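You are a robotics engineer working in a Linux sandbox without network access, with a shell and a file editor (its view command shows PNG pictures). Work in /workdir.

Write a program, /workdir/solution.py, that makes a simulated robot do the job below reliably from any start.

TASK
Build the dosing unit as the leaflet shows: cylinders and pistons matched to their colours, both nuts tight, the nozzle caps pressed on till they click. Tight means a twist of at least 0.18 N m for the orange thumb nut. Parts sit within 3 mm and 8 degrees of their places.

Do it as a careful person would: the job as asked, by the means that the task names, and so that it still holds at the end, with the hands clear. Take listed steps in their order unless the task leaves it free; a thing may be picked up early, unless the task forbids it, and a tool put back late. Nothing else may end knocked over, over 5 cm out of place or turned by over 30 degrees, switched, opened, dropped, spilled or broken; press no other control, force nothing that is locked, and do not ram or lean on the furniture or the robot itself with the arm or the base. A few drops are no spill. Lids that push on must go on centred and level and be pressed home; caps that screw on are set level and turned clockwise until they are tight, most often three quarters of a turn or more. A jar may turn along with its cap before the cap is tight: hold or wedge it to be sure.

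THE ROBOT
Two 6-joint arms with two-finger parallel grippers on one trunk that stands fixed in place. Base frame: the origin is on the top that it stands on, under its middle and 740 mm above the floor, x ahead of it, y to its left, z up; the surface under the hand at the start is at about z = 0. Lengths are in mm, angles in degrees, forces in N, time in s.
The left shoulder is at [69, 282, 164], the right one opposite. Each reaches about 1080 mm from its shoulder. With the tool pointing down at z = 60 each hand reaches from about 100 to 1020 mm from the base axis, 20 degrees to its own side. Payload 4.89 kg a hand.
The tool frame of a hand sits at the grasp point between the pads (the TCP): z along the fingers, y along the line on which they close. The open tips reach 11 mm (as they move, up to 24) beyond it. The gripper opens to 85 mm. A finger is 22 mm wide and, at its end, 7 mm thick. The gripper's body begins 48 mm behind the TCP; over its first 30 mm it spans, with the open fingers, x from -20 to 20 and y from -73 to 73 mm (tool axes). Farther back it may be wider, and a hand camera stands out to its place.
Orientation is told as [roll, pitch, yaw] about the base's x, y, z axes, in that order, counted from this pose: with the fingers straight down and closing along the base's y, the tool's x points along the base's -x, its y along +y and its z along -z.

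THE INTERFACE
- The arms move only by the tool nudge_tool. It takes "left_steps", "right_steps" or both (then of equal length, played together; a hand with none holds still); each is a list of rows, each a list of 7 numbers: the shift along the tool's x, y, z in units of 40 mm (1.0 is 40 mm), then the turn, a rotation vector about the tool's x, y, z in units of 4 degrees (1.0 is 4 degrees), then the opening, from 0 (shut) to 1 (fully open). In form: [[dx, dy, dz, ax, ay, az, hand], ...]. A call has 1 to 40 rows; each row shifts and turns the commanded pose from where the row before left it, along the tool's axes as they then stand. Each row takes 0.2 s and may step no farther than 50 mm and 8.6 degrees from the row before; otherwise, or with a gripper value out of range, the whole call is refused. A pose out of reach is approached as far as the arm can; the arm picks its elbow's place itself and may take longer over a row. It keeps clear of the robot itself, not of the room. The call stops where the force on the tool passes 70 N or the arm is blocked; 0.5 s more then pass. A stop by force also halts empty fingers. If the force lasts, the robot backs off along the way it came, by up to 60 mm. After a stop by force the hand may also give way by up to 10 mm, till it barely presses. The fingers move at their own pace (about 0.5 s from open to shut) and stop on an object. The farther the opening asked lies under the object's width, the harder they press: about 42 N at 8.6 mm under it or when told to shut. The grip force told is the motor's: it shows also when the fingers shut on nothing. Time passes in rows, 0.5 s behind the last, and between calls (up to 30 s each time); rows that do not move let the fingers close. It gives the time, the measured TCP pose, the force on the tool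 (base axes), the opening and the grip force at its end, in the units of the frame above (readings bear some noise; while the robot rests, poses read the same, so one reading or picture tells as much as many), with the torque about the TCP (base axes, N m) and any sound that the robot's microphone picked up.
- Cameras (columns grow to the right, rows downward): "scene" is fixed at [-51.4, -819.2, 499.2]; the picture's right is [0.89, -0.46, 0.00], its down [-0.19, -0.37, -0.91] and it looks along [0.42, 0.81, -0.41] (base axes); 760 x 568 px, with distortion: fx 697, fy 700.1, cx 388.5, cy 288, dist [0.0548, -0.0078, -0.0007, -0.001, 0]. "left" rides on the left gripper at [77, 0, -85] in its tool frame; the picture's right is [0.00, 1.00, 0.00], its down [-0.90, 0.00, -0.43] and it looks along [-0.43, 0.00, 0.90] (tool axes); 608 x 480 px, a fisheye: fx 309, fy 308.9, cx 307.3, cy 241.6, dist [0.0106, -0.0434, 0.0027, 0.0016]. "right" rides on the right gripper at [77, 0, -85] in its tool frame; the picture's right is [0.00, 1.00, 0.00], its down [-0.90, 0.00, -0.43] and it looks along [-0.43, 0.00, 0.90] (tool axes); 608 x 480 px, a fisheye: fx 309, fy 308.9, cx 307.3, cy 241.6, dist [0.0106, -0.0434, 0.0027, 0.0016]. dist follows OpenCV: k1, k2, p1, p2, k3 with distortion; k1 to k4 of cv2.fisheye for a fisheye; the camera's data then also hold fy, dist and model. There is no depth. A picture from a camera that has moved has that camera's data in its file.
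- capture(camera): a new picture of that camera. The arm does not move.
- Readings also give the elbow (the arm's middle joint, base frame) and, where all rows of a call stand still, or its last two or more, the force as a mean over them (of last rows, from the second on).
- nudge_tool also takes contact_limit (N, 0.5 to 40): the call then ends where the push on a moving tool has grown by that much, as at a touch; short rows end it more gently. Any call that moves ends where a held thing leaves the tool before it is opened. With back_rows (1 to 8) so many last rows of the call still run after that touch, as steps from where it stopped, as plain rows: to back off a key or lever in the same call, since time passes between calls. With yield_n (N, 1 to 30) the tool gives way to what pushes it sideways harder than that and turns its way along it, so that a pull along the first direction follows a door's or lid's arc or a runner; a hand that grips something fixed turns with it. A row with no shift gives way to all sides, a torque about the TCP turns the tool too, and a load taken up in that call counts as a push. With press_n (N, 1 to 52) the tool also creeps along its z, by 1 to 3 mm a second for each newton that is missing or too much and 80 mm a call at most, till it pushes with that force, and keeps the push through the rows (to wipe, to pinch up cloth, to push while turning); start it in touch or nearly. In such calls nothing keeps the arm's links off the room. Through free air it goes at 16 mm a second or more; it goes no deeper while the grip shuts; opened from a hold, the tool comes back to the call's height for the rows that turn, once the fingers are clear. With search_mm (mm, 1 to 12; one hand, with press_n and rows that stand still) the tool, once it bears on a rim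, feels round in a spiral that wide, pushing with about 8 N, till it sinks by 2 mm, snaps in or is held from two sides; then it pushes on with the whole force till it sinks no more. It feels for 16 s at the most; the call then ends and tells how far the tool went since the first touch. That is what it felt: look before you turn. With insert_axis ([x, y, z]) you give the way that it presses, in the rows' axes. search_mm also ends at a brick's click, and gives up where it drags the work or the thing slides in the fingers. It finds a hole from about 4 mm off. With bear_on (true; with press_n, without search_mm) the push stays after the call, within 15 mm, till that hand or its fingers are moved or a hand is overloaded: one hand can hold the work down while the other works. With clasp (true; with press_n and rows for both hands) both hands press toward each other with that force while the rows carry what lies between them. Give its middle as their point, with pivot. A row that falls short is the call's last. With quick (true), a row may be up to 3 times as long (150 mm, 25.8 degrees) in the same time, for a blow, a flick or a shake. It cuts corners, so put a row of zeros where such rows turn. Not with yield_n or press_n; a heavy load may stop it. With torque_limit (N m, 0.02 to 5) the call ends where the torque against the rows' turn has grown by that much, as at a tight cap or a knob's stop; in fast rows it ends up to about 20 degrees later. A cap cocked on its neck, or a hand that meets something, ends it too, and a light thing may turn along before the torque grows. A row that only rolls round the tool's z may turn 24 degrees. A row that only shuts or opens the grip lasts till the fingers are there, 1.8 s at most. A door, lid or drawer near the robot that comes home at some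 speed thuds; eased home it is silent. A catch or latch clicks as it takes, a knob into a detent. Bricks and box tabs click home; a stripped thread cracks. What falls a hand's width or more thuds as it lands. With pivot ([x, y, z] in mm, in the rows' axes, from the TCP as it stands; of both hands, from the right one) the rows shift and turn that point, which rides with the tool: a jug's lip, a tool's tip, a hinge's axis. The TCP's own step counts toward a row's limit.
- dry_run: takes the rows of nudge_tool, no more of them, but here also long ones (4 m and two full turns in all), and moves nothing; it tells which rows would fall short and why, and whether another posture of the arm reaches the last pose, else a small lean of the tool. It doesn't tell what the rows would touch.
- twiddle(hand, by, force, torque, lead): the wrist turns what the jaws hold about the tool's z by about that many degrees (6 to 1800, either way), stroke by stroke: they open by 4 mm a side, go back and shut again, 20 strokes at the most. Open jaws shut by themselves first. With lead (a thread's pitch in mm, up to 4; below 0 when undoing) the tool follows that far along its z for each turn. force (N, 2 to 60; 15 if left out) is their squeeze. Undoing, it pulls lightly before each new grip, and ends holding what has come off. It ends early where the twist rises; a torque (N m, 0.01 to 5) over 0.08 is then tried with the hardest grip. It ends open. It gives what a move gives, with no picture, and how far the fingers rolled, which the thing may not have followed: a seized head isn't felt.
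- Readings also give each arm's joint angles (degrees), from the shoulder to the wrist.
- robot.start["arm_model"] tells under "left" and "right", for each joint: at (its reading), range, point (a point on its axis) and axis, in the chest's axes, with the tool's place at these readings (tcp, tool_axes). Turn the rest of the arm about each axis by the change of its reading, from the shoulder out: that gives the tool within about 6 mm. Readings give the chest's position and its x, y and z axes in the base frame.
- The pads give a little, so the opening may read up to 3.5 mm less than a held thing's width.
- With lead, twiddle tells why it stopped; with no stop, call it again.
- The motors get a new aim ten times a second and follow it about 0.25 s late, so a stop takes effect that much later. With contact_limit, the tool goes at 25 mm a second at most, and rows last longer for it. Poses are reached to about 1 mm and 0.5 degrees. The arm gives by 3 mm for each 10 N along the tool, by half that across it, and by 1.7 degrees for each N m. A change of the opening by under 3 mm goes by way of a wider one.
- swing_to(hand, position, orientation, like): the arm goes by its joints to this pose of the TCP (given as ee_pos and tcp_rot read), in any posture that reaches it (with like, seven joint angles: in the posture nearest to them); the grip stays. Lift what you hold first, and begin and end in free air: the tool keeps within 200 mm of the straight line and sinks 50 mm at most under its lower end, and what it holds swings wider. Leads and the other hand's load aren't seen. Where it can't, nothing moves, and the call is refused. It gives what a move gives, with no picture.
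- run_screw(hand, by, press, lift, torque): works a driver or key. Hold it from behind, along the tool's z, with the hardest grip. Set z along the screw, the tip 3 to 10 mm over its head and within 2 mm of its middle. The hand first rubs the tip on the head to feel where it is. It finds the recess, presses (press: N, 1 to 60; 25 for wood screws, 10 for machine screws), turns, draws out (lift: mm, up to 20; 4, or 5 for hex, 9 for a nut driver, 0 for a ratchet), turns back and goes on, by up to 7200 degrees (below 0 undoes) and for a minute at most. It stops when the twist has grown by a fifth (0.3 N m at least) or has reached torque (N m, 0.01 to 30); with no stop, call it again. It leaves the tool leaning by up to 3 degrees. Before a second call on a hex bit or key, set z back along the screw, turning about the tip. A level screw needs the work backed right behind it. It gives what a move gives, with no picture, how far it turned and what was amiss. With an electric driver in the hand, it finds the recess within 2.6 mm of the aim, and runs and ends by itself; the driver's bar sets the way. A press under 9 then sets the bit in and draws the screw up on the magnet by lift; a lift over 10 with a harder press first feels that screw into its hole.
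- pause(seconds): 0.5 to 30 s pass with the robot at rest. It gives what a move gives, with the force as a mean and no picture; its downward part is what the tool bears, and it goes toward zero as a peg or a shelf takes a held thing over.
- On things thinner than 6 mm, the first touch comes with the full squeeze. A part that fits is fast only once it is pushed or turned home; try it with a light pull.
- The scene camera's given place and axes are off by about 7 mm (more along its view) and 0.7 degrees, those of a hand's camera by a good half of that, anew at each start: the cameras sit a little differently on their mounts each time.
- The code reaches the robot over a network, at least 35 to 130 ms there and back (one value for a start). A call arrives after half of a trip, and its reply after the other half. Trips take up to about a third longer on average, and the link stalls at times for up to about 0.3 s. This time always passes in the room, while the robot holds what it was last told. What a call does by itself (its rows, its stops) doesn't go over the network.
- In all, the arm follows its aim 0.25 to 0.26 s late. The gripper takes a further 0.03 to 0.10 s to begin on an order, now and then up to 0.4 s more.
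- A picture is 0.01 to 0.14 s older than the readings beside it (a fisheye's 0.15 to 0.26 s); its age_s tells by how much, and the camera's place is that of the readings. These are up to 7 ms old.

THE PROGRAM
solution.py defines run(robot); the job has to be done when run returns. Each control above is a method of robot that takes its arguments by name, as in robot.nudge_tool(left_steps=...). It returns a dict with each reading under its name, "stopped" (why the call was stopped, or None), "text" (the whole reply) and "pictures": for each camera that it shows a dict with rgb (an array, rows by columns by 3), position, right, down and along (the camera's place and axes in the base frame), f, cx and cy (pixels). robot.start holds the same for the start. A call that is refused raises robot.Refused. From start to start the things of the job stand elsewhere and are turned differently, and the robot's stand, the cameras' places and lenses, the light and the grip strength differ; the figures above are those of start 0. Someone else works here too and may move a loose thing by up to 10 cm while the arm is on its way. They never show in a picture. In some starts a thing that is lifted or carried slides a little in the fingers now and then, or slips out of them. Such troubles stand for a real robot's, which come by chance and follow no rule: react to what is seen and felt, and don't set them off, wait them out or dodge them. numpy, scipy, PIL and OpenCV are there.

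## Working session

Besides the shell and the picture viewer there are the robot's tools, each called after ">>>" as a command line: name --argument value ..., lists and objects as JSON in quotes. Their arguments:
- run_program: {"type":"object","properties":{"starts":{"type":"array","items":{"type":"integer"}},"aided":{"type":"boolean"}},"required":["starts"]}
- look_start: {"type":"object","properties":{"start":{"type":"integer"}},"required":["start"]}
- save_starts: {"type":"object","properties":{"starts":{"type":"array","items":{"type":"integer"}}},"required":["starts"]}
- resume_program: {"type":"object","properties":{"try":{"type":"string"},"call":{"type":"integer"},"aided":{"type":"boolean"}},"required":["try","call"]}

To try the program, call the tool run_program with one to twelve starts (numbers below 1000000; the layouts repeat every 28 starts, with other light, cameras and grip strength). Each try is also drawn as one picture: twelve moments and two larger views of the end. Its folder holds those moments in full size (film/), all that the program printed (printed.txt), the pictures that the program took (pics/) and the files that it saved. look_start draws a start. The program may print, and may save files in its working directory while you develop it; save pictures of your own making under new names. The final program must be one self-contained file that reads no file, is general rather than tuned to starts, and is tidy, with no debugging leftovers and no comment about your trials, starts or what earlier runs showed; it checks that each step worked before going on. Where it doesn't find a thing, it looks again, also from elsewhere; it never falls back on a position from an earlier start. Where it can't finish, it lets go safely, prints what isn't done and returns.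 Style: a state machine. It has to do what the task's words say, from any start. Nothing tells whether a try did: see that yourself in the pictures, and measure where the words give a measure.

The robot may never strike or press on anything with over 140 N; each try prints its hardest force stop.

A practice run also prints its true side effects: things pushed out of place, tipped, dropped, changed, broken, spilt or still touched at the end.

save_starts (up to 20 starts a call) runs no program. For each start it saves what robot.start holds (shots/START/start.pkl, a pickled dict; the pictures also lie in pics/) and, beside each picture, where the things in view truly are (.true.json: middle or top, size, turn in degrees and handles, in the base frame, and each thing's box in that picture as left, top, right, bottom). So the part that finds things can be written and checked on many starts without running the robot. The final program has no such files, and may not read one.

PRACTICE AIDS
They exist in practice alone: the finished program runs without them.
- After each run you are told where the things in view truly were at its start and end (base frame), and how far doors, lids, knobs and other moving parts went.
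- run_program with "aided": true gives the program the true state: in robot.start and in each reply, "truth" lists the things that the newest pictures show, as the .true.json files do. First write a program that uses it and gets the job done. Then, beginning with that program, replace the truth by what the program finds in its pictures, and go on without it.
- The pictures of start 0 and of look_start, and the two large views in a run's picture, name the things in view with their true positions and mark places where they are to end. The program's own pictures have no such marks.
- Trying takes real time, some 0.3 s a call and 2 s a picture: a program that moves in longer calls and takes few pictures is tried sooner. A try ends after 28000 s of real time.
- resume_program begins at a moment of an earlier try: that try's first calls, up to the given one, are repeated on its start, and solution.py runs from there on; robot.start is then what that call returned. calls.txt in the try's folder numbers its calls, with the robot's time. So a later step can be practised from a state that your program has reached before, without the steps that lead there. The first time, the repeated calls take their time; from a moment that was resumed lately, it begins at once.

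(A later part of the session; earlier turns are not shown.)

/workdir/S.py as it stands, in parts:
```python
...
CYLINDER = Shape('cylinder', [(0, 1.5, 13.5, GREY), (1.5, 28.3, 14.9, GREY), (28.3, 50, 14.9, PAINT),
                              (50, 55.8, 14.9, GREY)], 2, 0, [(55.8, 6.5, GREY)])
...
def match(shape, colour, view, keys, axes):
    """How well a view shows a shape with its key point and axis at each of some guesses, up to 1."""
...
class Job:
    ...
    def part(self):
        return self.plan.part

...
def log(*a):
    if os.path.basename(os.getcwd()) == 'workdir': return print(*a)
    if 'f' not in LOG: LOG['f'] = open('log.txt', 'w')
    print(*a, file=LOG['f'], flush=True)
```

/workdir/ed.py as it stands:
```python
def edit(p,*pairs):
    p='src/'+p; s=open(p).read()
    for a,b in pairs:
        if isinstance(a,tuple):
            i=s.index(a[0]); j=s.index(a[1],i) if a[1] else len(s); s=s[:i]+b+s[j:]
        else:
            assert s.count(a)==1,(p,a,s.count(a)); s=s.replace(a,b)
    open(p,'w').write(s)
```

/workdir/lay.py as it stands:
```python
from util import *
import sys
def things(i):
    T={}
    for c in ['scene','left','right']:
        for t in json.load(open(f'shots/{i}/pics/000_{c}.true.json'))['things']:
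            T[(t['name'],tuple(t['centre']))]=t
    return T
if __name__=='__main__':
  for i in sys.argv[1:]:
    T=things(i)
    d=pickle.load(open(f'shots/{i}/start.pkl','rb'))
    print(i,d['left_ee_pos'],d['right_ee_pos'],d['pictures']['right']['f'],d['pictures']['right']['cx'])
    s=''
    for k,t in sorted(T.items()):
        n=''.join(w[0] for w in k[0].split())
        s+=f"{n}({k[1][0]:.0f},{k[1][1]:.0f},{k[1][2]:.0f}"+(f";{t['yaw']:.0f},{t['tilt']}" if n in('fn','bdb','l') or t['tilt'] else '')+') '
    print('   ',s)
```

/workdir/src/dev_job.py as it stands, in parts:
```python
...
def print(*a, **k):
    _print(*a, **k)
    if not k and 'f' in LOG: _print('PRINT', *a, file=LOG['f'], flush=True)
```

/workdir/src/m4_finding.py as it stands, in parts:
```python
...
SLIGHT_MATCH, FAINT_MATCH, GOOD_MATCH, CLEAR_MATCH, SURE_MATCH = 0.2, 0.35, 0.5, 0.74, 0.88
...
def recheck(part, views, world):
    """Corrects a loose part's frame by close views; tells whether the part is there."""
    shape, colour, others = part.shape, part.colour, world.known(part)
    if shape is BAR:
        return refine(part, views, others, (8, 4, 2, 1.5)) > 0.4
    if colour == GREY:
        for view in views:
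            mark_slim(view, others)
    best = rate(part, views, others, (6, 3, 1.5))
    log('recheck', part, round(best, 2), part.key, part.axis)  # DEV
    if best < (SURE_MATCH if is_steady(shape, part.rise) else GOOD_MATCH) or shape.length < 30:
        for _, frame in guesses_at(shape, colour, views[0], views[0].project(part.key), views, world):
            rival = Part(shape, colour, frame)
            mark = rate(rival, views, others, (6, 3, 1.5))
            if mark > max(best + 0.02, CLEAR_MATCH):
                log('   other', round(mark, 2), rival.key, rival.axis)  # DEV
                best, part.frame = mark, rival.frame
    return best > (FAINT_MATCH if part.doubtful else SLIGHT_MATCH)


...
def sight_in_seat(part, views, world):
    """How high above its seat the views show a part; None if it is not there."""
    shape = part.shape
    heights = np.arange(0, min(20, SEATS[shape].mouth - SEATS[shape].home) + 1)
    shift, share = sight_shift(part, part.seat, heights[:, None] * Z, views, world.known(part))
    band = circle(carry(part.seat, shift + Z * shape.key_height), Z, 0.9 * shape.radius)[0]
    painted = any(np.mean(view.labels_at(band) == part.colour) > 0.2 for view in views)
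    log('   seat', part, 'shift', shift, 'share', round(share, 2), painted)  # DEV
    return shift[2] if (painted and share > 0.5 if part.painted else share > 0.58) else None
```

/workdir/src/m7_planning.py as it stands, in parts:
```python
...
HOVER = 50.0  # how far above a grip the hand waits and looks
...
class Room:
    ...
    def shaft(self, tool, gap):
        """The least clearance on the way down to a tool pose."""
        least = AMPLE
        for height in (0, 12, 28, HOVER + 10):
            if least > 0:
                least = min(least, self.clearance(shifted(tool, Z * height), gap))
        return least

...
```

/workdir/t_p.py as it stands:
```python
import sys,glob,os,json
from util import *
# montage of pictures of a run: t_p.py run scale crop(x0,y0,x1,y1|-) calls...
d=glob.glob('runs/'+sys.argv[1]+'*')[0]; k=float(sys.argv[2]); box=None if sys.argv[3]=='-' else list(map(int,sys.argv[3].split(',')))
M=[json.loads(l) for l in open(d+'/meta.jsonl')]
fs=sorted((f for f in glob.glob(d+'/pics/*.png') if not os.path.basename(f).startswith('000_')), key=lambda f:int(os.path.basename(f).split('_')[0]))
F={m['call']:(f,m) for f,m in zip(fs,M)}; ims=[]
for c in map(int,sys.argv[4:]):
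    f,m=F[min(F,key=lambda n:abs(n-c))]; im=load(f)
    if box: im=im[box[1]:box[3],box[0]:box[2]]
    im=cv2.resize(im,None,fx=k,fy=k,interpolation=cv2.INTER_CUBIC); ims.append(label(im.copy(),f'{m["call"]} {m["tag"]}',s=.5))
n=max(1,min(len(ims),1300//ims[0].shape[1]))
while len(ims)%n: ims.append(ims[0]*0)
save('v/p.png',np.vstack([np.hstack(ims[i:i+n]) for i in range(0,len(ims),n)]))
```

View /workdir/v/p.png

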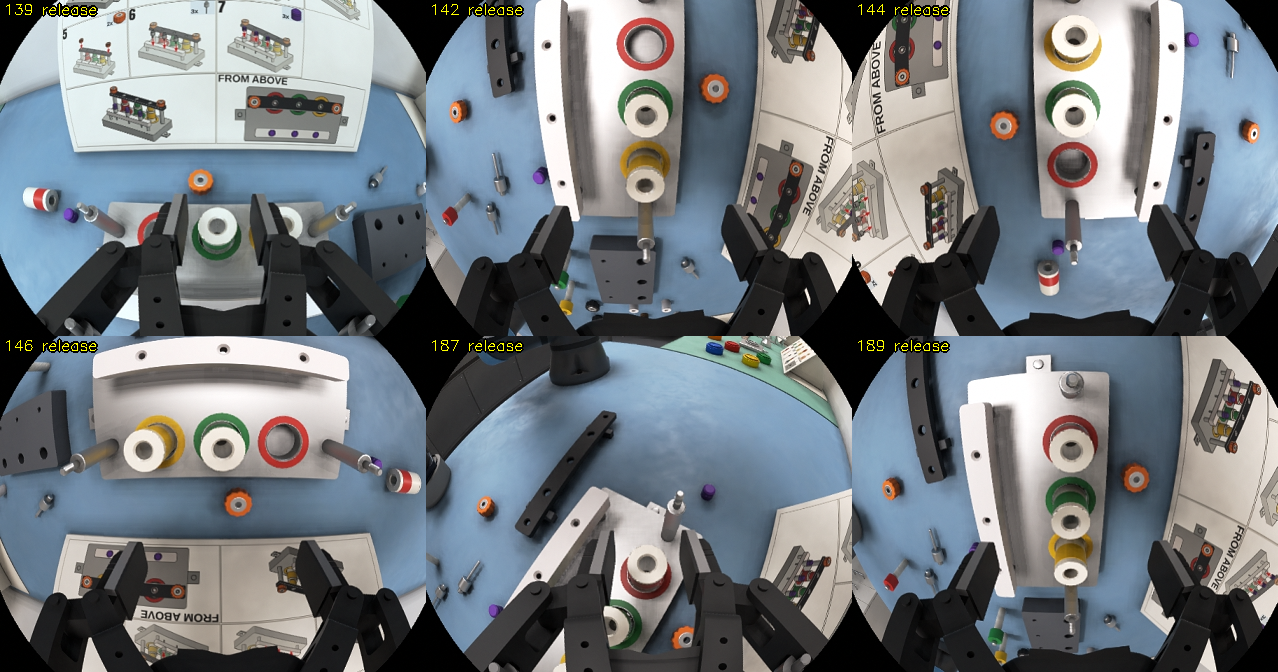

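```bash
cd /workdir && grep -h "seat .*cylinder" runs/02[0-7]*/log.txt | sed 's/.*share //' | sort | uniq -c | awk '{printf "%s:%s%s ", $1,$2,substr($3,1,1)}'; echo; cat t_case.py; cat runs/027_start3127/log.txt | tail -30 | cut -c1-170; tail -60 runs/027_start3135/log.txt | grep "^==\|SETBACK\|PRINT" | cut -c1-190
```

```text
2:0.64F 1:0.65F 1:0.65T 2:0.66F 1:0.67T 1:0.68T 3:0.69T 3:0.7T 5:0.71T 6:0.72T 9:0.73T 3:0.74T 9:0.75T 9:0.76T 8:0.77T 12:0.78T 6:0.79T 1:0.8F 7:0.8T 6:0.81T 6:0.82T 4:0.83T 1:0.84T 2:0.85T 1:0.87T 
import sys,t_r,re
from t_nut import *
NAMES={'cylinder':'pump cylinder','piston':'piston','nut':'orange thumb nut','cap':'purple nozzle cap','nozzle':'filling nozzle','drive bar':'black drive bar'}
def groups(run):
    "consecutive find pictures of one state: (calls)"
    ends=[int(l.split()[-1]) for l in open(f'runs/{run}/log.txt') if l.startswith('** find done')]
    P=pics(run); out=[]; last=0
    for e in ends:
        g=[]
        for f,m in reversed([p for p in P if last<p[1]['call']<=e]):
            if m['tag']!='find': break
            g.insert(0,(f,m))
        last=e
        if g: out.append(g)
    return out
def setup(run,g):
    w,m=t_r.state(run,g[0][1]['call'])
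    name=None
    for l in open(f'runs/{run}/log.txt'):
        if l.startswith('** ') or l.startswith('=='):
            if l.startswith('** find done') and int(l.split()[-1])>=g[-1][1]['call']: break
            name=None
        if l.startswith('   lead') and not name: name=re.match(r'   lead ([a-z ]+?) -?\d',l).group(1)
    lost=w.parts[m['part']]
    if name and str(lost)!=name: lost=min([p for p in w.parts if str(p)==name],key=lambda p:(p.frame is not None,p.seated))
    lost.frame=None
    if lost.seated:
        lost.seated=False; w.fixtures=[s for s in w.fixtures if not any(np.allclose(s[0],t[0],atol=3) and np.allclose(s[1],t[1]) for t in lost.shape.solids(lost.seat))]; w.fix([])
    return w,lost,[view(f,m) for f,m in g]
def truths(V,part):
    nm=NAMES[part.shape.name]; T={}
    for v in V:
        for x in v.meta['truth']:
            if x['name'].endswith(nm) and (part.colour not in COLOUR_NAMES or x['name'].startswith(COLOUR_NAMES[part.colour])): T[tuple(x['centre'])]=x
    return list(T.values())
def report(run,g,n=2):
    w,p,V=setup(run,g); t=time.time()
    L=search_bar(V,w) if p.shape is BAR else search(p.shape,p.colour,V,w)
    taken=Solids(TRUNK+[s for o in w.parts if o.colour==p.colour or not p.painted for s in o.solids]); T=truths(V,p)
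    L=[(m,f) for m,f in L if taken.distances(carry(f,Z*p.shape.key_height)[None]).min()>=.6*p.shape.radius]
    s=f'{run[-4:]} {g[0][1]["call"]} n{len(g)} {p} {time.time()-t:.0f}s'
    for m,f in L[:n]:
        c=carry(f,Z*p.shape.length/2); x=min(T,key=lambda x:norm(c-x['centre'])) if T else None
        s+=f' | {m:.2f} {c.round()} tilt {angle_between(f[:3,2],Z):.0f}'+(f' err {norm(c-x["centre"]):.1f}/{x["tilt"]}' if x else '')
    print(s,flush=True); return w,p,V,L
import time
if __name__=='__main__':
    if not os.environ.get('V'): S.log=lambda *a:None
    for a in sys.argv[1:]:
        run,*cs=a.split(':'); run=glob.glob(f'runs/*{run}')[-1][5:] if '_' not in run else run
        for g in groups(run):
            if not cs or any(g[0][1]['call']<=int(c)<=g[-1][1]['call'] for c in cs): report(run,g)
insert nozzle nudge 0 0 height -0.1 lift 0.0 off [-0.88 -0.23] 
recheck nozzle 0.14 [268.73  79.81   7.9 ] [-0.03 -1.    0.  ]
   lead nozzle 0.72 [268.54  86.72   7.9 ] [ 0. -1.  0.]
   lead nozzle 0.9 [268.65  84.79   7.9 ] [-0.03 -1.    0.  ]
** find done t1440 call 521
== t1440 call 521 nozzle [268.65  84.79   7.9 ] left c17 slant -45 g14/8 lift 15.0 to [ 306.97 -214.05   32.  ]
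recheck nozzle 0.86 [269.    84.59   7.9 ] [-0.02 -1.    0.  ]
insert nozzle nudge 0 0 height 14.9 lift 15.0 off [ 0.26 -0.69] 
   seat nozzle shift [ 0.09 -0.2  -0.32] share 0.68 True
== t1472 call 537 cap [ 508.57 -429.72    7.8 ] right c3 slant 0 g14/8 lift 0.0 to [ 306.95 -160.05   82.3 ]
recheck cap 1.01 [ 509.33 -430.59    7.8 ] [ 0. -0.  1.]
DROPPED cap at [-54.  -8. 150.] 
PRINT transfer: test drop
** recover done t1496 call 549
** find done t1515 call 557
== t1515 call 557 cap [ 231.8  -146.39    7.8 ] right c4 slant 0 g14/8 lift 0.0 to [ 306.93 -106.05   82.3 ]
recheck cap -0.41 [ 232.93 -147.61    7.8 ] [ 0. -0.  1.]
   other 1.14 [ 240.97 -145.74    7.8 ] [ 0. -0.  1.]
insert cap nudge 0 0 height -0.9 lift 0.0 off [0.59 0.24] snap
   seat cap shift [0.03 0.23 0.84] share 0.7 True
== t1539 call 571 cap [ 452.72 -276.19    7.8 ] right c3 slant 0 g14/8 lift 0.0 to [ 306.97 -214.05   82.3 ]
recheck cap 1.01 [ 453.71 -276.63    7.8 ] [0. 0. 1.]
insert cap nudge 0 0 height -0.3 lift 0.0 off [0.72 0.3 ] snap
   seat cap shift [ 0.36  0.24 -0.47] share 0.71 True
** find done t1607 call 609
** find done t1648 call 631
** find done t1688 call 653
PRINT the cap was not found
PRINT Not done: cap
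** finish done t1693 call 654
== t1434 call 518 cap [159.1  -68.31   7.8 ] right c3 slant 0 g14/8 lift 0.0 to [ 307.26 -164.22   82.3 ]
PRINT no grip was found for the cap
== t1534 call 563 cap [190.83  12.08   7.8 ] left c36 slant -35 g5/8 lift 0.0 to [ 307.13 -110.22   82.3 ]
!! SETBACK in insert: the cap does not go into its place
PRINT insert: the cap does not go into its place
== t1628 call 618 cap [190.78  13.44   7.8 ] right c38 slant 45 g8/8 lift 0.0 to [ 307.13 -110.22   82.3 ]
== t1650 call 622 cap [190.74  13.12   7.8 ] left c34 slant 90 g8/8 lift 0.0 to [532.8 245.    7.8]
== t1713 call 647 cap [525.21 245.2    7.8 ] left c21 slant 55 g14/8 lift 0.0 to [ 307.13 -110.22   82.3 ]
== t1717 call 649 cap [525.54 245.36   7.8 ] left c7 slant 0 g14/8 lift 0.0 to [ 307.13 -110.22   82.3 ]
== t1720 call 651 cap [525.35 245.37   7.8 ] left c21 slant 55 g14/8 lift 0.0 to [ 307.13 -110.22   82.3 ]
== t1723 call 653 cap [525.3  245.52   7.8 ] left c7 slant 0 g14/8 lift 0.0 to [ 307.13 -110.22   82.3 ]
== t1726 call 655 cap [525.42 245.26   7.8 ] left c21 slant 55 g14/8 lift 0.0 to [ 307.13 -110.22   82.3 ]
PRINT Not done: cap
```

```bash
cd /workdir && tail -42 runs/027_start3135/log.txt | cut -c1-170; python3 t_p.py 027_start3135 2 200,160,420,380 647 649 651 653 655 657
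```

```text
insert cap nudge 2.5 0 height 9.2 lift 0.0 off [ 1.79 -1.96] 
    588 nudge_tool stopped in row 11 (left hand): the force on the tool changed by as much as was asked; the commanded pose now l [293.3, -96.6, 110.9] 15.9 
insert cap nudge -2.5 0 height 9.4 lift 0.0 off [-1.38  1.19] 
    593 nudge_tool stopped in row 11 (left hand): the force on the tool changed by as much as was asked; the commanded pose now l [296.5, -97.3, 110.7] 15.9 
insert cap nudge 0 2 height 9.3 lift 0.0 off [1.9  0.47] 
    599 nudge_tool stopped in row 11 (left hand): the force on the tool changed by as much as was asked; the commanded pose now l [293.3, -99.8, 110.7] 15.9 
insert cap nudge 0 -2 height 9.2 lift 0.0 off [-1.38 -2.06] 
    603 nudge_tool stopped in row 11 (left hand): the force on the tool changed by as much as was asked; the commanded pose now l [298.1, -100.9, 110.7] 15.9 
insert cap nudge 4.5 0 height 9.2 lift 0.0 off [ 3.44 -3.1 ] 
    607 nudge_tool stopped in row 11 (left hand): the force on the tool changed by as much as was asked; the commanded pose now l [291.7, -95.3, 110.6] 15.9 
insert cap nudge -4.5 0 height 9.2 lift 0.0 off [-2.85  2.51] 
!! SETBACK in insert: the cap does not go into its place
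PRINT insert: the cap does not go into its place
** recover done t1613 call 610
insert cap nudge 0 0 height -0.6 lift 0 off [0.24 0.26] 
recheck cap 0.92 [190.69  13.1    7.8 ] [0.44 0.9  0.  ]
   other 0.94 [190.78  13.44   7.8 ] [0. 0. 1.]
== t1628 call 618 cap [190.78  13.44   7.8 ] right c38 slant 45 g8/8 lift 0.0 to [ 307.13 -110.22   82.3 ]
recheck cap 0.84 [190.52  12.68   7.8 ] [0. 0. 1.]
   other 0.97 [190.74  13.12   7.8 ] [-0.49 -0.87  0.  ]
== t1650 call 622 cap [190.74  13.12   7.8 ] left c34 slant 90 g8/8 lift 0.0 to [532.8 245.    7.8]
recheck cap 1.01 [190.4   12.96   7.8 ] [-0.45 -0.89  0.  ]
insert cap nudge 0 0 height 0.1 lift 0.0 off [-0.26  0.13] 
recheck cap 1.05 [525.22 245.2    7.8 ] [-1.   -0.01  0.  ]
   other 1.08 [525.21 245.2    7.8 ] [-1.   -0.02  0.  ]
== t1713 call 647 cap [525.21 245.2    7.8 ] left c21 slant 55 g14/8 lift 0.0 to [ 307.13 -110.22   82.3 ]
recheck cap 0.95 [525.28 245.24   7.8 ] [-1.   -0.04  0.  ]
   other 1.08 [525.54 245.36   7.8 ] [0. 0. 1.]
== t1717 call 649 cap [525.54 245.36   7.8 ] left c7 slant 0 g14/8 lift 0.0 to [ 307.13 -110.22   82.3 ]
recheck cap 0.91 [524.78 245.26   7.8 ] [0. 0. 1.]
   other 1.09 [525.35 245.37   7.8 ] [-1.   -0.04  0.  ]
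== t1720 call 651 cap [525.35 245.37   7.8 ] left c21 slant 55 g14/8 lift 0.0 to [ 307.13 -110.22   82.3 ]
recheck cap 0.98 [525.01 245.54   7.8 ] [-1.   -0.06  0.  ]
   other 1.05 [525.3  245.52   7.8 ] [0. 0. 1.]
== t1723 call 653 cap [525.3  245.52   7.8 ] left c7 slant 0 g14/8 lift 0.0 to [ 307.13 -110.22   82.3 ]
recheck cap 0.91 [525.36 245.46   7.8 ] [0. 0. 1.]
   other 1.05 [525.42 245.26   7.8 ] [-1.   -0.06  0.  ]
== t1726 call 655 cap [525.42 245.26   7.8 ] left c21 slant 55 g14/8 lift 0.0 to [ 307.13 -110.22   82.3 ]
recheck cap 1.03 [525.36 245.32   7.8 ] [-1.   -0.06  0.  ]
   other 1.07 [525.6  245.34   7.8 ] [ 0. -0.  1.]
PRINT Not done: cap
** finish done t1734 call 658
```

View /workdir/v/p.png

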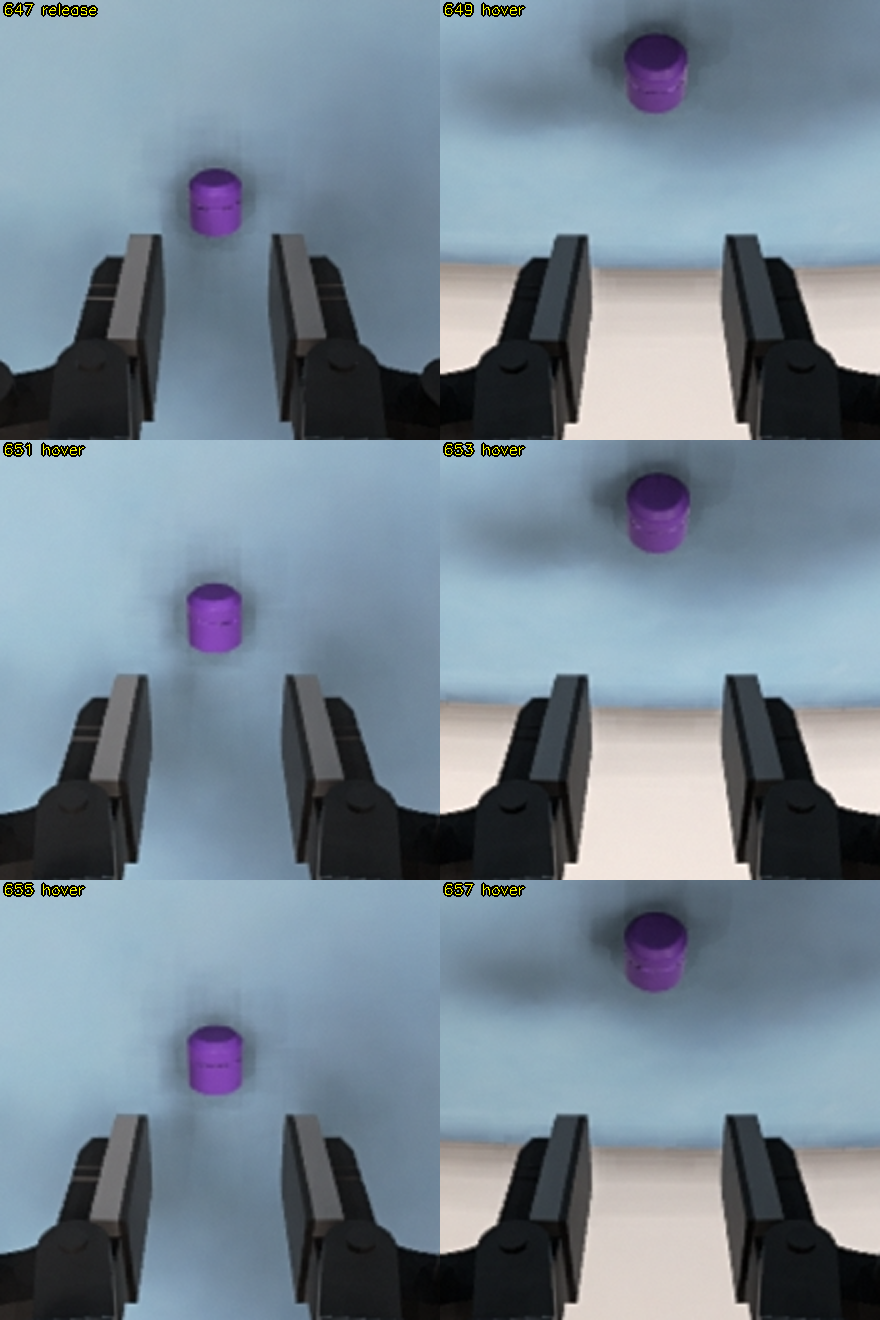

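```bash
cd /workdir && python3 - <<'E'
import glob,re,json,numpy as np
num=lambda s:np.array([float(x) for x in s.split()])
for f in sorted(glob.glob('runs/02[2-7]*/log.txt')):
    L=open(f).read().split('\n'); 
    for i,l in enumerate(L):
        m=re.match(r'recheck ([a-z ]+) (-?[\d.]+) \[(.*?)\] \[(.*?)\]',l)
        if not m: continue
        j=i+1; o=None
        while L[j].startswith('   other'): o=re.match(r'   other (-?[\d.]+) \[(.*?)\] \[(.*?)\]',L[j]); j+=1
        if o and num(m[4])@num(o[3])<0.8 and float(m[2])>0.6:
            print(f[5:18],m[1],m[2],o[1],num(m[3]).round(),num(m[4]),num(o[3]),'|',L[j][:90])
E
```

```text
025_start3103 nozzle 0.72 0.86 [ 408. -160.    8.] [-0.61 -0.79  0.  ] [-0.38 -0.33 -0.86] |    (choose took 12s cpu)
027_start3135 cap 0.92 0.94 [191.  13.   8.] [0.44 0.9  0.  ] [0. 0. 1.] | == t1628 call 618 cap [190.78  13.44   7.8 ] right c38 slant 45 g8/8 lift 0.0 to [ 307.13 
027_start3135 cap 0.84 0.97 [191.  13.   8.] [0. 0. 1.] [-0.49 -0.87  0.  ] | == t1650 call 622 cap [190.74  13.12   7.8 ] left c34 slant 90 g8/8 lift 0.0 to [532.8 245
027_start3135 cap 0.95 1.08 [525. 245.   8.] [-1.   -0.04  0.  ] [0. 0. 1.] | == t1717 call 649 cap [525.54 245.36   7.8 ] left c7 slant 0 g14/8 lift 0.0 to [ 307.13 -1
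027_start3135 cap 0.91 1.09 [525. 245.   8.] [0. 0. 1.] [-1.   -0.04  0.  ] | == t1720 call 651 cap [525.35 245.37   7.8 ] left c21 slant 55 g14/8 lift 0.0 to [ 307.13 
027_start3135 cap 0.98 1.05 [525. 246.   8.] [-1.   -0.06  0.  ] [0. 0. 1.] | == t1723 call 653 cap [525.3  245.52   7.8 ] left c7 slant 0 g14/8 lift 0.0 to [ 307.13 -1
027_start3135 cap 0.91 1.05 [525. 245.   8.] [0. 0. 1.] [-1.   -0.06  0.  ] | == t1726 call 655 cap [525.42 245.26   7.8 ] left c21 slant 55 g14/8 lift 0.0 to [ 307.13 
027_start3135 cap 1.03 1.07 [525. 245.   8.] [-1.   -0.06  0.  ] [ 0. -0.  1.] | PRINT Not done: cap
```

```bash
cd /workdir && python3 - <<'E'
from ed import edit
edit('m7_planning.py',("for height in (0, 12, 28, HOVER + 10):","for height in np.linspace(0, HOVER + 10, 6):"))
edit('m4_finding.py',
("""            if mark > max(best + 0.02, CLEAR_MATCH):
""","""            lead = 0.15 if rival.rise == 90 and best > SURE_MATCH else 0.02  # a lying cap can pass for an upright one
            if mark > max(best + lead, CLEAR_MATCH):
"""),
("""    return shift[2] if (painted and share > 0.5 if part.painted else share > 0.58) else None""",
"""    by_colour = part.painted and shape is not CYLINDER  # seen from above, a cylinder hides its band
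    return shift[2] if (painted and share > 0.5 if by_colour else share > 0.58) else None"""))
E
cat build.py; cat fake.py | head -60
```

```text
import sys,glob,re
mods=sorted(glob.glob('src/m*.py'))
def text(extra=(),dev=True):
    s=''.join(open(f).read() for f in mods+list(extra))
    if not dev: s=''.join(l for l in s.splitlines(True) if '# DEV' not in l)
    return s
if __name__=='__main__':
    a=sys.argv[1:]
    if a and a[0]=='final': open('solution.py','w').write(text(dev=False))
    elif a and a[0]=='lib': open('S.py','w').write(text(['src/dev_log.py']))
    else: open('solution.py','w').write(text(['src/dev_log.py']+a))
import S,pickle,time,sys
from S import *
from dv import KN
from lay import things
BX=[425,425,325,425,375,425,425,375,325,375,425,325,425,375,425,375,425,375,425,375,425,425,425,425,425,425,425,375]
BY=[-110,-60,40,-160,40,-60,-60,-10,40,-60,-60,-110,-110,-110,40,-10,-60,-110,-60,-160,40,-160,-110,-10,-60,40,-60,-110]
class M: pass
def world_of(i):
    T=things(i); lf=[t for t in T.values() if t['name']=='leaflet']; base=level_frame(BX[i],BY[i],0,0)
    w=World.__new__(World); w.base=base; w.wall=BX[i]+319
    c,yaw=(lf[0]['centre'],lf[0]['yaw']+90) if lf else ([BX[i]+211,BY[i],0],0)
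    L=level_frame(c[0],c[1],0,yaw)@pose(-96*X); half,slope=215,265/np.cos(np.radians(28))
    w.fixtures=TRUNK+base_solids(base)+[box(ORIGIN,(w.wall,-2000,0),(2000,2000,2000)),box(L@pose(-X,rotation(Y*28)),(0,-half,0),(90,half,slope+8)),box(L,(15,-half,0),(260,half,12))]
    w.strangers=[box(base@pose((62,0,0)) if i==26 else base,(-70.5,-310.5,0),(14.5,-169.5,28)),box(pose((400,BY[i]+680,0)),(-300,-50,0),(300,50,285))]+[pillar(base,x,y,0,25,r) for x,y,r in [(-97,-357,17),(-97,-427,17),(-105,-497,19),(-18,-350,13),(42,-350,13),(72,-410,13),(2,-410,13)]]
    w.fix([]); w.parts=parts_of_unit(base,{3:-1,4:0,5:1})
    for t in T.values():
        k=[b for a,b in KN.items() if t['name'].endswith(a)]
        if 'bar' in t['name']:
            p=w.parts[6]; p.frame=level_frame(*t['centre'][:2],12,t['yaw']+90); w.fixtures+=rest_solids(p.frame)
        if not k: continue
        sh=getattr(S,k[0]); col=getattr(S,t['name'].split()[0].upper(),S.GREY)
        ax=S.rotation(S.Z*t['yaw'])@S.rotation(S.X*t['tilt'])@S.Z
        if i==13 and sh is PISTON and t['tilt']: ax=slanted(bearing(np.array([71.84,-295.34])-t['centre'][:2]),6.2)
        if t['tilt']==25: ax=slanted(160,65)
        p=[p for p in w.parts if p.shape is sh and p.colour==col and p.frame is None][0]
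        f=axial_frame(np.array(t['centre'])-ax*sh.length/2,ax); p.frame=f
        f[2,3]+=sh.rest_height(ax)-p.key[2]
    w.mat=M(); xs,ys=np.arange(90,850,3.),np.arange(-760,620,3.); w.mat.cells=lattice(xs,ys,[0.]).reshape(len(xs),len(ys),3); w.mat.free=np.ones(w.mat.cells.shape[:2],bool)
    return w
def slant(h): return 'F' if h.depth<0 else 'N' if h.width<5 else round(np.degrees(np.arctan2(h.axes[2,0],-h.axes[2,2])))
DRAW=True
def top(w,p,i):
    from util import save,label
    g=lattice(np.arange(110,-110,-1.),np.arange(110,-110,-1.),[0.])+p.key*[1,1,0]; im=np.zeros((len(g),3))+60
    for z in (3,8,20,35,60,90,130,180):
        for so,c in ((w.solids(p),np.array([1,1,1])),(p.solids,np.array([1.6,1.2,0]))):
            im[Solids(so).distances(g+z*Z).min(0)<0]=c*(90+z*.9)
    save(f'v/top_{i:02d}_{p.shape.name}{int(p.key[0])}.png',label(np.clip(im,0,255).reshape(220,220,3).astype(np.uint8),f'{i} {p.key[:2].round()}',s=.4))
if __name__=='__main__':
  for i in map(int,sys.argv[1:]):
    w=world_of(i); o=f'{i}: '; t0=time.time(); at={s:tool_pose(s,PARKS[0]) for s in SIDES}; bad=''
    for n in range(20):
        todo=[p for p in w.parts if not p.seated]
        if not todo: break
        group=[p for p in todo if p.shape is todo[0].shape]; best=None
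        best=make_plan(w,group)
        if not best and DRAW: top(w,group[0],i)
        if not best: o+=f' NONE {[(str(p),p.key.round()) for p in group]}'; group[0].frame=group[0].seat; group[0].seated=True; w.fix(group[0].solids); continue
        p,pl=best.part,best; direct=norm(pl.target.frame[:3,3]-p.seat[:3,3])<1
        if pl.cost>(30 if p.shape is NOZZLE else 12) or not direct: o+=f' | {p} {pl.side[0]}{"*" if pl.park[0]<-50 else ""} c{pl.cost:.0f} b{slant(pl.hold)} g{pl.pick_gap-pl.hold.width:.0f}/{pl.place_gap-pl.hold.width:.0f} l{pl.lift:.0f}'+('' if direct else f' STAGE {p.key.round()}')
        room=Room(pl.side,w.solids(p),pl.park); f=p.frame@pl.turn; g=grip_pose(f,pl.hold); grip=inverse(g)@f
        hover=shifted(g,Z*HOVER); over=shifted(pl.target.frame@inverse(grip),Z*(pl.target.mouth-pl.target.frame[2,3]+25))
        r1=room.route(at[pl.side],hover,[85,pl.pick_gap]); r2=room.route(hover,over,[pl.hold.width],carry_spheres(grip,p.shape.spheres))
        if r1 is None or r2 is None: o+=f' [route {p} {r1 and len(r1)} {r2 and len(r2)}]'
        at[pl.side]=shifted(over,Z*30); at[SIDES[pl.side]]=tool_pose(SIDES[pl.side],pl.park)
        p.frame=pl.target.frame; p.seated=direct; w.fix(p.solids*int(direct))
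    print(o,'  %.0fs'%(time.time()-t0),flush=True)
```

```bash
cd /workdir && python3 build.py lib && (timeout 550 python3 fake.py $(seq 0 13) > /tmp/f1.txt 2>&1 & timeout 550 python3 fake.py $(seq 14 27) > /tmp/f2.txt 2>&1; wait); cut -c1-330 /tmp/f1.txt /tmp/f2.txt
```

```text
0:  | nozzle l c4 b105 g14/8 l0 STAGE [463.  57.   8.] | nozzle r c5 b105 g14/8 l0 STAGE [ 503. -211.    8.] | nozzle l c21 bF g14/8 l0 STAGE [529. -24.   8.]   63s
1:  | nut l c7 b15 g14/8 l0 STAGE [598. 192.  12.] | nozzle r c13 bF g14/8 l0 STAGE [300. -22.   8.] | nozzle r c13 bF g14/8 l0 STAGE [488. -76.   8.]   44s
2:  | nozzle l c17 bF g14/8 l0 STAGE [371.  34.   8.] | nozzle r c3 b-90 g14/8 l0 STAGE [ 457. -281.    8.] | nozzle r c3 b90 g14/8 l0 STAGE [  15. -123.    8.]   37s
3:  | nozzle r c6 b115 g14/8 l0 STAGE [ 170. -299.    8.]   23s
4:  | nozzle r c13 bF g14/8 l0 STAGE [ 291. -141.    8.]   26s
5:  | nozzle r c20 b55 g14/8 l3 STAGE [456. -83.  39.] | nozzle r c5 b90 g14/8 l0 STAGE [ 469. -317.    8.]   37s
6:  | nozzle r c11 bN g14/8 l0 STAGE [ 527. -163.    8.] | nozzle r c4 b105 g14/8 l0 STAGE [ 235. -270.    8.] | nozzle r c8 b90 g14/8 l0 STAGE [ 336. -190.    8.]   52s
7:  | nozzle l c31 b-65 g14/8 l12 | nozzle r c13 bF g14/8 l0 STAGE [ 318. -148.    8.]   25s
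8:  | nut l c4 b15 g14/8 l0 STAGE [260. 273.  12.] | nozzle r c8 bN g14/8 l0 STAGE [414. -26.   8.] | nozzle r c4 b90 g14/8 l0 STAGE [ 201. -168.    8.]   27s
9:  | nozzle r c6 b115 g14/8 l0 STAGE [ 180. -282.    8.] | nozzle r c14 b-105 g14/8 l0 STAGE [ 275. -356.    8.]   33s
10:  | nozzle r c17 bF g14/8 l0 STAGE [324. -23.   8.]   24s
11:  | nozzle r c8 bN g14/8 l0 STAGE [377. -19.   8.] | nozzle r c17 bF g14/8 l0 STAGE [ 339. -248.    8.] | nozzle r c12 b105 g14/8 l0 STAGE [ 222. -241.    8.]   44s
12:  | green piston r c19 b45 g14/8 l9 | nozzle r c14 bF g14/8 l0 STAGE [ 108. -268.    8.]   26s
13:  | green piston r c11 b125 g14/8 l0 STAGE [  72. -297.   12.] | green piston l c15 b-35 g14/8 l9   37s
14:    11s
15:  | nozzle l c31 b-65 g14/8 l12   16s
16:  | nozzle r c4 b-105 g14/8 l0 STAGE [ 576. -326.    8.] | nozzle r c8 bN g14/8 l0 STAGE [ 516. -110.    8.]   34s
17:  | nozzle r c14 bF g14/8 l0 STAGE [ 221. -363.    8.]   25s
18:  | nozzle r c31 b65 g14/8 l12 | nozzle r c5 b105 g14/8 l0 STAGE [ 477. -201.    8.]   25s
19:  | nozzle r c13 bF g14/8 l0 STAGE [ 244. -248.    8.]   23s
20:  | nozzle r c10 b90 g14/8 l0 STAGE [ 334. -261.    8.]   20s
21:  | nozzle r c31 b65 g14/8 l12 | nozzle r c8 bN g14/8 l0 STAGE [ 521. -109.    8.]   25s
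22:  | nozzle r c34 b55 g14/8 l15   10s
23:  | nozzle r c34 b55 g14/8 l15 | nozzle r c29 b-90 g14/8 l0 STAGE [ 407. -161.    8.]   32s
24:  | nozzle l c32 b-55 g14/8 l15 | nozzle r c6 b105 g14/8 l0 STAGE [ 480. -175.    8.]   25s
25:  | nozzle r c3 b-90 g14/8 l0 STAGE [305. -81.   8.] | nozzle l c16 bF g14/8 l0 STAGE [325.  11.   8.] | nozzle l c18 bF g14/8 l0 STAGE [358. -86.   8.]   48s
26:  | nozzle r c12 bF g14/8 l0 STAGE [ 314. -126.    8.] | nozzle r c4 b105 g14/8 l0 STAGE [ 277. -327.    8.]   30s
27:  | nozzle r c16 bF g14/8 l0 STAGE [ 192. -423.    8.]   24s
```

```bash
cd /workdir && python3 build.py final && awk 'length>120{print FILENAME": "FNR": "length}' solution.py; python3 -m pyflakes solution.py 2>&1 | head; grep -n "DEV\|log(\|open(\|truth\|VERBOSE" solution.py; python3 - <<'E'
import re,collections
s=open('solution.py').read()
w=collections.Counter(re.findall(r'[A-Za-z_][A-Za-z_0-9]*',s))
import ast
t=ast.parse(s); names=set()
for n in ast.walk(t):
    if isinstance(n,(ast.FunctionDef,ast.ClassDef)): names.add(n.name)
    if isinstance(n,ast.Name) and isinstance(n.ctx,ast.Store): names.add(n.id)
    if isinstance(n,ast.Attribute) and isinstance(n.ctx,ast.Store): names.add(n.attr)
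    if isinstance(n,ast.arg): names.add(n.arg)
print([n for n in names if w[n]<2])
E
cat src/m0_geometry.py src/m1_camera.py
```

```text
python3.13: No module named pyflakes
216:        tints = np.log(sample / sample[:, 1:2])
295:        shades = np.log(self.image[rows, columns].max(-1) + 10)
763:    contrast = np.log((view.image + 2) / (cv2.blur(view.image * mat[..., None], (41, 41)) / weights + 2))
['__str__']
"""Builds the dosing unit: cylinders, pistons, drive bar, thumb nuts, nozzles and caps.

Lengths are in mm and angles in degrees. A pose is a 4 x 4 matrix in the robot's base frame.
"""
import collections
import functools

import cv2
import numpy as np
from scipy import ndimage
from scipy.optimize import least_squares
from scipy.spatial.transform import Rotation

# ---------------------------------------------------------------- geometry

X, Y, Z = np.eye(3)
TOOL_DOWN = np.diag([-1.0, 1.0, -1.0])


def norm(v):
    return np.linalg.norm(v, axis=-1)


def unit(v):
    return v / np.maximum(norm(v), 1e-9)[..., None]


def heading(angle):
    """The level direction at this angle from the base's x."""
    return np.array([np.cos(np.radians(angle)), np.sin(np.radians(angle)), 0.0])


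def bearing(v):
    return float(np.degrees(np.arctan2(v[1], v[0])))


def angle_between(a, b):
    return float(np.degrees(np.arccos(np.clip(unit(a) @ unit(b), -1, 1))))


def rotation(vector):
    return cv2.Rodrigues(np.radians(np.asarray(vector, float)))[0]


def rotation_vector(matrix):
    return Rotation.from_matrix(matrix).as_rotvec(degrees=True)


def pose(place=(0, 0, 0), axes=np.eye(3)):
    result = np.eye(4)
    result[:3, :3], result[:3, 3] = axes, place
    return result


def inverse(frame):
    return pose(-frame[:3, :3].T @ frame[:3, 3], frame[:3, :3].T)


def carry(frame, points):
    """Points given in a frame, told in that frame's parent."""
    return np.asarray(points, float) @ frame[:3, :3].T + frame[:3, 3]


def shifted(frame, by):
    return pose(frame[:3, 3] + by, frame[:3, :3])


def pointing_down(place, yaw):
    """The tool pose with the fingers straight down and the camera looking along yaw."""
    return pose(place, rotation(Z * yaw) @ TOOL_DOWN)


def across(axis):
    """Two directions square to an axis and to each other."""
    first = unit(np.cross(axis, X if abs(axis[2]) > 0.7 else Z))
    return first, np.cross(axis, first)


def circle(centre, axis, radius, count=36):
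    """Points on a circle, and the outward direction at each."""
    first, second = across(axis)
    turn = (np.arange(count)[:, None] + 0.5) * 2 * np.pi / count
    outward = np.cos(turn) * first + np.sin(turn) * second
    return centre + radius * outward, outward


def lattice(*ranges):
    return np.stack(np.meshgrid(*ranges, indexing='ij'), -1).reshape(-1, len(ranges))


# ---------------------------------------------------------------- the arms' build

ARM_FOOT = np.array([60.0, -420.0, 164.0])  # of the right arm; the left is its mirror image
UPPER_ARM, FOREARM, WRIST_DROP, WRIST_SIDE, TOOL_LENGTH = 425.0, 392.0, 100.0, 134.0, 242.0
JOINT_LOW = np.array([-165, -90, 12, -60, 14, -171])
JOINT_HIGH = np.array([165, 107, 159, 268, 146, 171])
MIRROR = {'right': np.eye(4), 'left': np.diag([1.0, -1.0, 1.0, 1.0])}
FLANGE = np.array([[-1.0, 0, 0], [0, 0, 1], [0, 1, 0]])


def link_frames(joints):
    """Frames of the right arm at its shoulder, elbow, first wrist joint and tool."""
    swing = rotation(Z * joints[0])
    upper = swing @ rotation(Y * joints[1])
    fore = upper @ rotation(Y * joints[2])
    wrist = fore @ rotation(-Y * joints[3])
    tool = wrist @ rotation(-X * joints[4]) @ rotation(Y * joints[5]) @ FLANGE
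    elbow = ARM_FOOT + UPPER_ARM * upper[:, 2]
    hand = elbow + FOREARM * fore[:, 2]
    tcp = hand + wrist @ [WRIST_DROP, WRIST_SIDE, 0] + TOOL_LENGTH * tool[:, 2]
    return pose(ARM_FOOT, upper), pose(elbow, fore), pose(hand, wrist), pose(tcp, tool)


def tool_pose(side, joints):
    return MIRROR[side] @ link_frames(joints)[3] @ MIRROR[side]


def solve_joints(side, tool, slack=0):
    """The joint angles, elbow up, that give this tool pose; None if out of reach."""
    tool = MIRROR[side] @ tool @ MIRROR[side]
    wrist = tool[:3, 3] - TOOL_LENGTH * tool[:3, 2] - ARM_FOOT
    if norm(wrist[:2]) < WRIST_SIDE + 25:
        return None
    swing = np.arctan2(wrist[1], wrist[0]) - np.arcsin(WRIST_SIDE / norm(wrist[:2]))
    back = rotation(-Z * np.degrees(swing))
    axes = back @ tool[:3, :3]
    pitch = np.arctan2(-axes[0, 2], -axes[2, 2])
    drop = np.array([np.cos(pitch), 0, -np.sin(pitch)])
    out, _, up = back @ wrist - WRIST_DROP * drop
    bend = (out ** 2 + up ** 2 - UPPER_ARM ** 2 - FOREARM ** 2) / (2 * UPPER_ARM * FOREARM)
    if abs(bend) > 1:
        return None
    elbow = np.arccos(bend)
    lift = np.arctan2(out, up) - np.arctan2(FOREARM * np.sin(elbow), UPPER_ARM + FOREARM * bend)
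    joints = np.degrees([swing, lift, elbow, lift + elbow - pitch,
                         np.arccos(np.clip(axes[1, 2], -1, 1)),
                         np.arctan2(drop @ axes[:, 1], -drop @ axes[:, 0])])
    return joints if (joints > JOINT_LOW - slack).all() and (joints < JOINT_HIGH + slack).all() else None


def finger_reach(gap):
    """How far the fingertips reach beyond the TCP."""
    return np.sqrt(57.0 ** 2 - (gap / 2 - 6.5) ** 2) - 33.0


def beads(start, end, radius, count):
    return np.c_[np.linspace(start, end, count), np.full(count, float(radius))]


@functools.lru_cache(None)
def finger_spheres(gap):
    """The fingers and their links as spheres (x, y, z, radius) in the tool's frame."""
    pad, tip = gap / 2, finger_reach(gap)
    elbow = np.interp(gap, [0, 25, 47, 85], [58, 62, 64, 65]), np.interp(gap, [0, 25, 47, 85], [-62, -70, -75, -89])
    rows = [beads((x, pad + 0.7, tip - 0.7), (x, pad + 6.3, tip - 0.7), 0.7, 2) for x in (-10, 10)]
    for x in (-7.5, -2.5, 2.5, 7.5):
        rows.append(beads((x, pad + 3.5, tip - 3.5), (x, pad + 3.5, tip - 36), 3.6, 8))
        rows.append(beads((0.85 * x, pad + 10, tip - 8.5), (0.85 * x, pad + 10, tip - 36), 3.6, 7))
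    for x in (-9, 0, 9):
        rows.append(beads((x, pad + 8, tip - 43), (x, pad + 27, tip - 48), 8, 4))
        rows.append(beads((x, pad + 27, tip - 48), (x, *elbow), 8, 7)[1:])
    for x in (-13, 0, 13):
        rows.append(beads((x, pad + 7, tip - 50), (x, 13, -78), 8, 6))
    finger = np.concatenate(rows)
    return np.r_[finger, finger * [1, -1, 1, 1]]


PALM = np.concatenate([beads((0, -8, -68), (0, 8, -68), 22, 2), beads((0, -21, -86), (0, 21, -86), 23, 3)])
HAND_BODY = np.concatenate([
    PALM, np.c_[circle(-113 * Z, Z, 25, 8)[0], np.full(8, 17.0)],
    beads((0, 0, -138), (0, 0, -262), 46, 6),
    beads((-43, -7, -96), (-43, 7, -96), 20, 2), beads((-43, -7, -113), (-43, 7, -113), 20, 2),
    beads((77, -10, -99), (77, 10, -99), 20, 2), beads((88, -10, -94), (88, 10, -94), 20, 2),
    beads((45, 0, -121), (60, 0, -114), 12, 2)])
LINKS = (np.concatenate([beads((0, 60, 0), (0, 150, 0), 68, 3), beads((0, 138, 60), (0, 138, 370), 56, 7),
                         beads((0, -10, UPPER_ARM), (0, 150, UPPER_ARM), 70, 4)]),
         beads((0, 7, 60), (0, 7, FOREARM - 40), 50, 8),
         np.concatenate([beads((0, -20, 0), (0, WRIST_SIDE, 0), 52, 5),
                         beads((-20, WRIST_SIDE, 0), (WRIST_DROP, WRIST_SIDE, 0), 52, 4)]))


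def carry_spheres(frame, spheres):
    return np.c_[carry(frame, spheres[:, :3]), spheres[:, 3]]


def link_spheres(side, joints):
    """An arm from its shoulder to its wrist as spheres in the base frame, shoulder first."""
    frames = [MIRROR[side] @ frame for frame in link_frames(joints)]
    return np.concatenate([carry_spheres(frame, link) for frame, link in zip(frames, LINKS)])


# ---------------------------------------------------------------- cameras

CAMERA_MOUNT = pose([77.0, 0.0, -85.0], rotation(-Y * 25.5) @ rotation(Z * 90))
MAT, GREY, DARK, YELLOW, GREEN, RED, ORANGE, PURPLE, OTHER, HIDDEN = range(10)
COLOUR_NAMES = {YELLOW: 'yellow', GREEN: 'green', RED: 'red'}
MAT_TINT = np.array([0.78, 1.0, 1.19])
IMAGE_CIRCLE, PALM_ROW = 308, 410  # pixels: beyond these a picture shows nothing of the room


class Eye:
    """A hand camera: how it sits on its mount, and how it renders colour."""

    def __init__(self):
        self.correction = np.zeros(6)
        self.mat_tint = None

    @property
    def mount(self):
        return CAMERA_MOUNT @ pose(self.correction[:3], rotation(self.correction[3:]))

    def balance(self, rgb):
        """The picture with colour cast and exposure taken out; the blue mat is the reference."""
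        sample = rgb[:280:3, ::3].reshape(-1, 3).astype(float) + 1
        sample = sample[(sample[:, 1] > 40) & (sample.max(1) < 254)]
        tints = np.log(sample / sample[:, 1:2])
        if self.mat_tint is None:
            counts, reds, blues = np.histogram2d(tints[:, 0], tints[:, 2], 80, [(-1, 1), (-1, 1)])
            counts = ndimage.gaussian_filter(counts, 1)
            peaks = np.argwhere((counts == ndimage.maximum_filter(counts, 5)) & (counts > 0.3 * counts.max()))
            red, blue = max(peaks, key=lambda peak: peak[1] - peak[0])
            self.mat_tint = np.median(tints[norm(tints - [reds[red], 0, blues[blue]]) < 0.1], axis=0)
        on_mat = norm(tints - self.mat_tint) < 0.1
        level = np.median(sample[on_mat, 1]) if on_mat.mean() > 0.05 else 120
        return rgb * (MAT_TINT / np.exp(self.mat_tint) * 120 / level).astype(np.float32)


class View:
    """One picture of a hand camera, with the place it was taken from."""

    def __init__(self, eye, picture, tool, gap):
        self.eye, self.tool, self.gap = eye, tool, gap
        self.focal = np.array([picture['f'], picture['fy']])
        self.middle = np.array([picture['cx'], picture['cy']])
        self.dist = picture['dist']
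        self.image = cv2.GaussianBlur(eye.balance(picture['rgb']), (0, 0), 0.6)
        self.labels = self.classify()
        self.frame = self.fingers = None
        self.slim = self.specks = None  # for finding grey parts
        self.update()

    def update(self):
        """Takes over the eye's present calibration."""
        self.frame = self.tool @ self.eye.mount
        self.fingers = self.cover(carry_spheres(self.tool, finger_spheres(round(self.gap))))

    @property
    def origin(self):
        return self.frame[:3, 3]

    def grain(self):
        """The picture's edges, as complex numbers of twice their angle."""
        right, down = (cv2.Sobel(self.image, cv2.CV_32F, *order) / 8 for order in ((1, 0), (0, 1)))
        doubled = ((right + 1j * down) ** 2).sum(2)
        strength = np.clip(np.sqrt(np.abs(doubled) / (cv2.blur(self.image.mean(2), (5, 5)) + 5)) / 0.9 - 0.2, 0, 1)
        return ndimage.gaussian_filter(strength * doubled / (np.abs(doubled) + 1e-6), 0.8)

    def lens_gain(self, off_axis):
        return 1 + sum(k * off_axis ** (2 * n + 2) for n, k in enumerate(self.dist))

    def project(self, points):
        local = (np.asarray(points, float) - self.origin) @ self.frame[:3, :3]
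        out = np.hypot(local[..., 0], local[..., 1]) + 1e-9
        off_axis = np.minimum(np.arctan2(out, local[..., 2]), 1.4)
        scale = off_axis * self.lens_gain(off_axis) / out
        return local[..., :2] * scale[..., None] * self.focal + self.middle

    def rays(self, pixels):
        flat = (np.asarray(pixels, float) - self.middle) / self.focal
        out = norm(flat) + 1e-9
        off_axis = out
        for _ in range(6):
            off_axis = out / self.lens_gain(off_axis)
        local = np.concatenate([flat * (np.sin(off_axis) / out)[..., None],
                                np.cos(off_axis)[..., None]], -1)
        return local @ self.frame[:3, :3].T

    def at_height(self, pixels, height):
        rays = self.rays(pixels)
        return self.origin + rays * ((height - self.origin[2]) / np.minimum(rays[..., 2:], -0.02))

    def labels_at(self, points, labels=None):
        """The label that each point shows with; HIDDEN if a finger is in the way."""
        pixels = np.rint(self.project(points)).astype(int)
        rows, columns = self.labels.shape
        where = np.clip(pixels[..., 1], 0, rows - 1), np.clip(pixels[..., 0], 0, columns - 1)
        beside = np.abs((points - self.tool[:3, 3]) @ self.tool[:3, 1]) > self.gap / 2 + 1
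        return np.where(self.fingers[where] & beside, HIDDEN, (self.labels if labels is None else labels)[where])

    def contrast(self, points, others):
        """How much darker each point shows than its like among some others, up to 1."""
        pixels = np.rint(self.project(np.array([points, others]))).astype(int)
        columns, rows = np.moveaxis(pixels.clip(0, np.array(self.labels.shape[::-1]) - 1), -1, 0)
        shades = np.log(self.image[rows, columns].max(-1) + 10)
        return np.tanh(3 * (shades[1] - shades[0])) * (self.labels[rows, columns] != HIDDEN).all(0)

    def cover(self, spheres):
        """The pixels that some spheres cover."""
        mask = np.zeros(self.labels.shape, np.uint8)
        sizes = self.focal[0] * np.arcsin(np.minimum(spheres[:, 3] / norm(spheres[:, :3] - self.origin), 0.9))
        for pixel, size in zip(self.project(spheres[:, :3]), sizes):
            cv2.circle(mask, (int(round(pixel[0])), int(round(pixel[1]))), int(size + 2.5), 1, -1)
        return mask > 0

    def classify(self):
        """Gives each pixel the label of its colour."""
        hue, saturation, value = cv2.split(cv2.cvtColor(self.image, cv2.COLOR_RGB2HSV))
        labels = np.full(hue.shape, GREY, np.uint8)
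        labels[value < 55] = DARK
        labels[(hue > 150) & (hue < 232) & (saturation > 0.19) & (value > 35)] = MAT  # the next table's is green
        labels[(hue > 190) & (hue < 232) & (saturation > 0.58) & (value > 35)] = OTHER
        vivid = (saturation > 0.3) & (value > 28)
        for label, low, high in ((RED, 0, 9), (ORANGE, 9, 33), (YELLOW, 33, 70), (GREEN, 90, 175),
                                 (PURPLE, 236, 305), (RED, 330, 361)):
            labels[vivid & (hue >= low) & (hue < high)] = label
        rows, columns = np.indices(labels.shape)
        labels[(np.hypot(columns - self.middle[0], rows - self.middle[1]) > IMAGE_CIRCLE) | (rows > PALM_ROW)] = HIDDEN
        labels[[0, -1]] = labels[:, [0, -1]] = HIDDEN
        return labels
```

```bash
cd /workdir && rm -rf old/src_028 && cp -r src old/src_028 && md5sum solution.py && df -h . | tail -1 && du -sh runs
```

```text
086e4360d6d64965fbd526e3fd8c0e4c  solution.py
/dev/vda        252G  5.0G   77G   7% /
3.4G	runs
```

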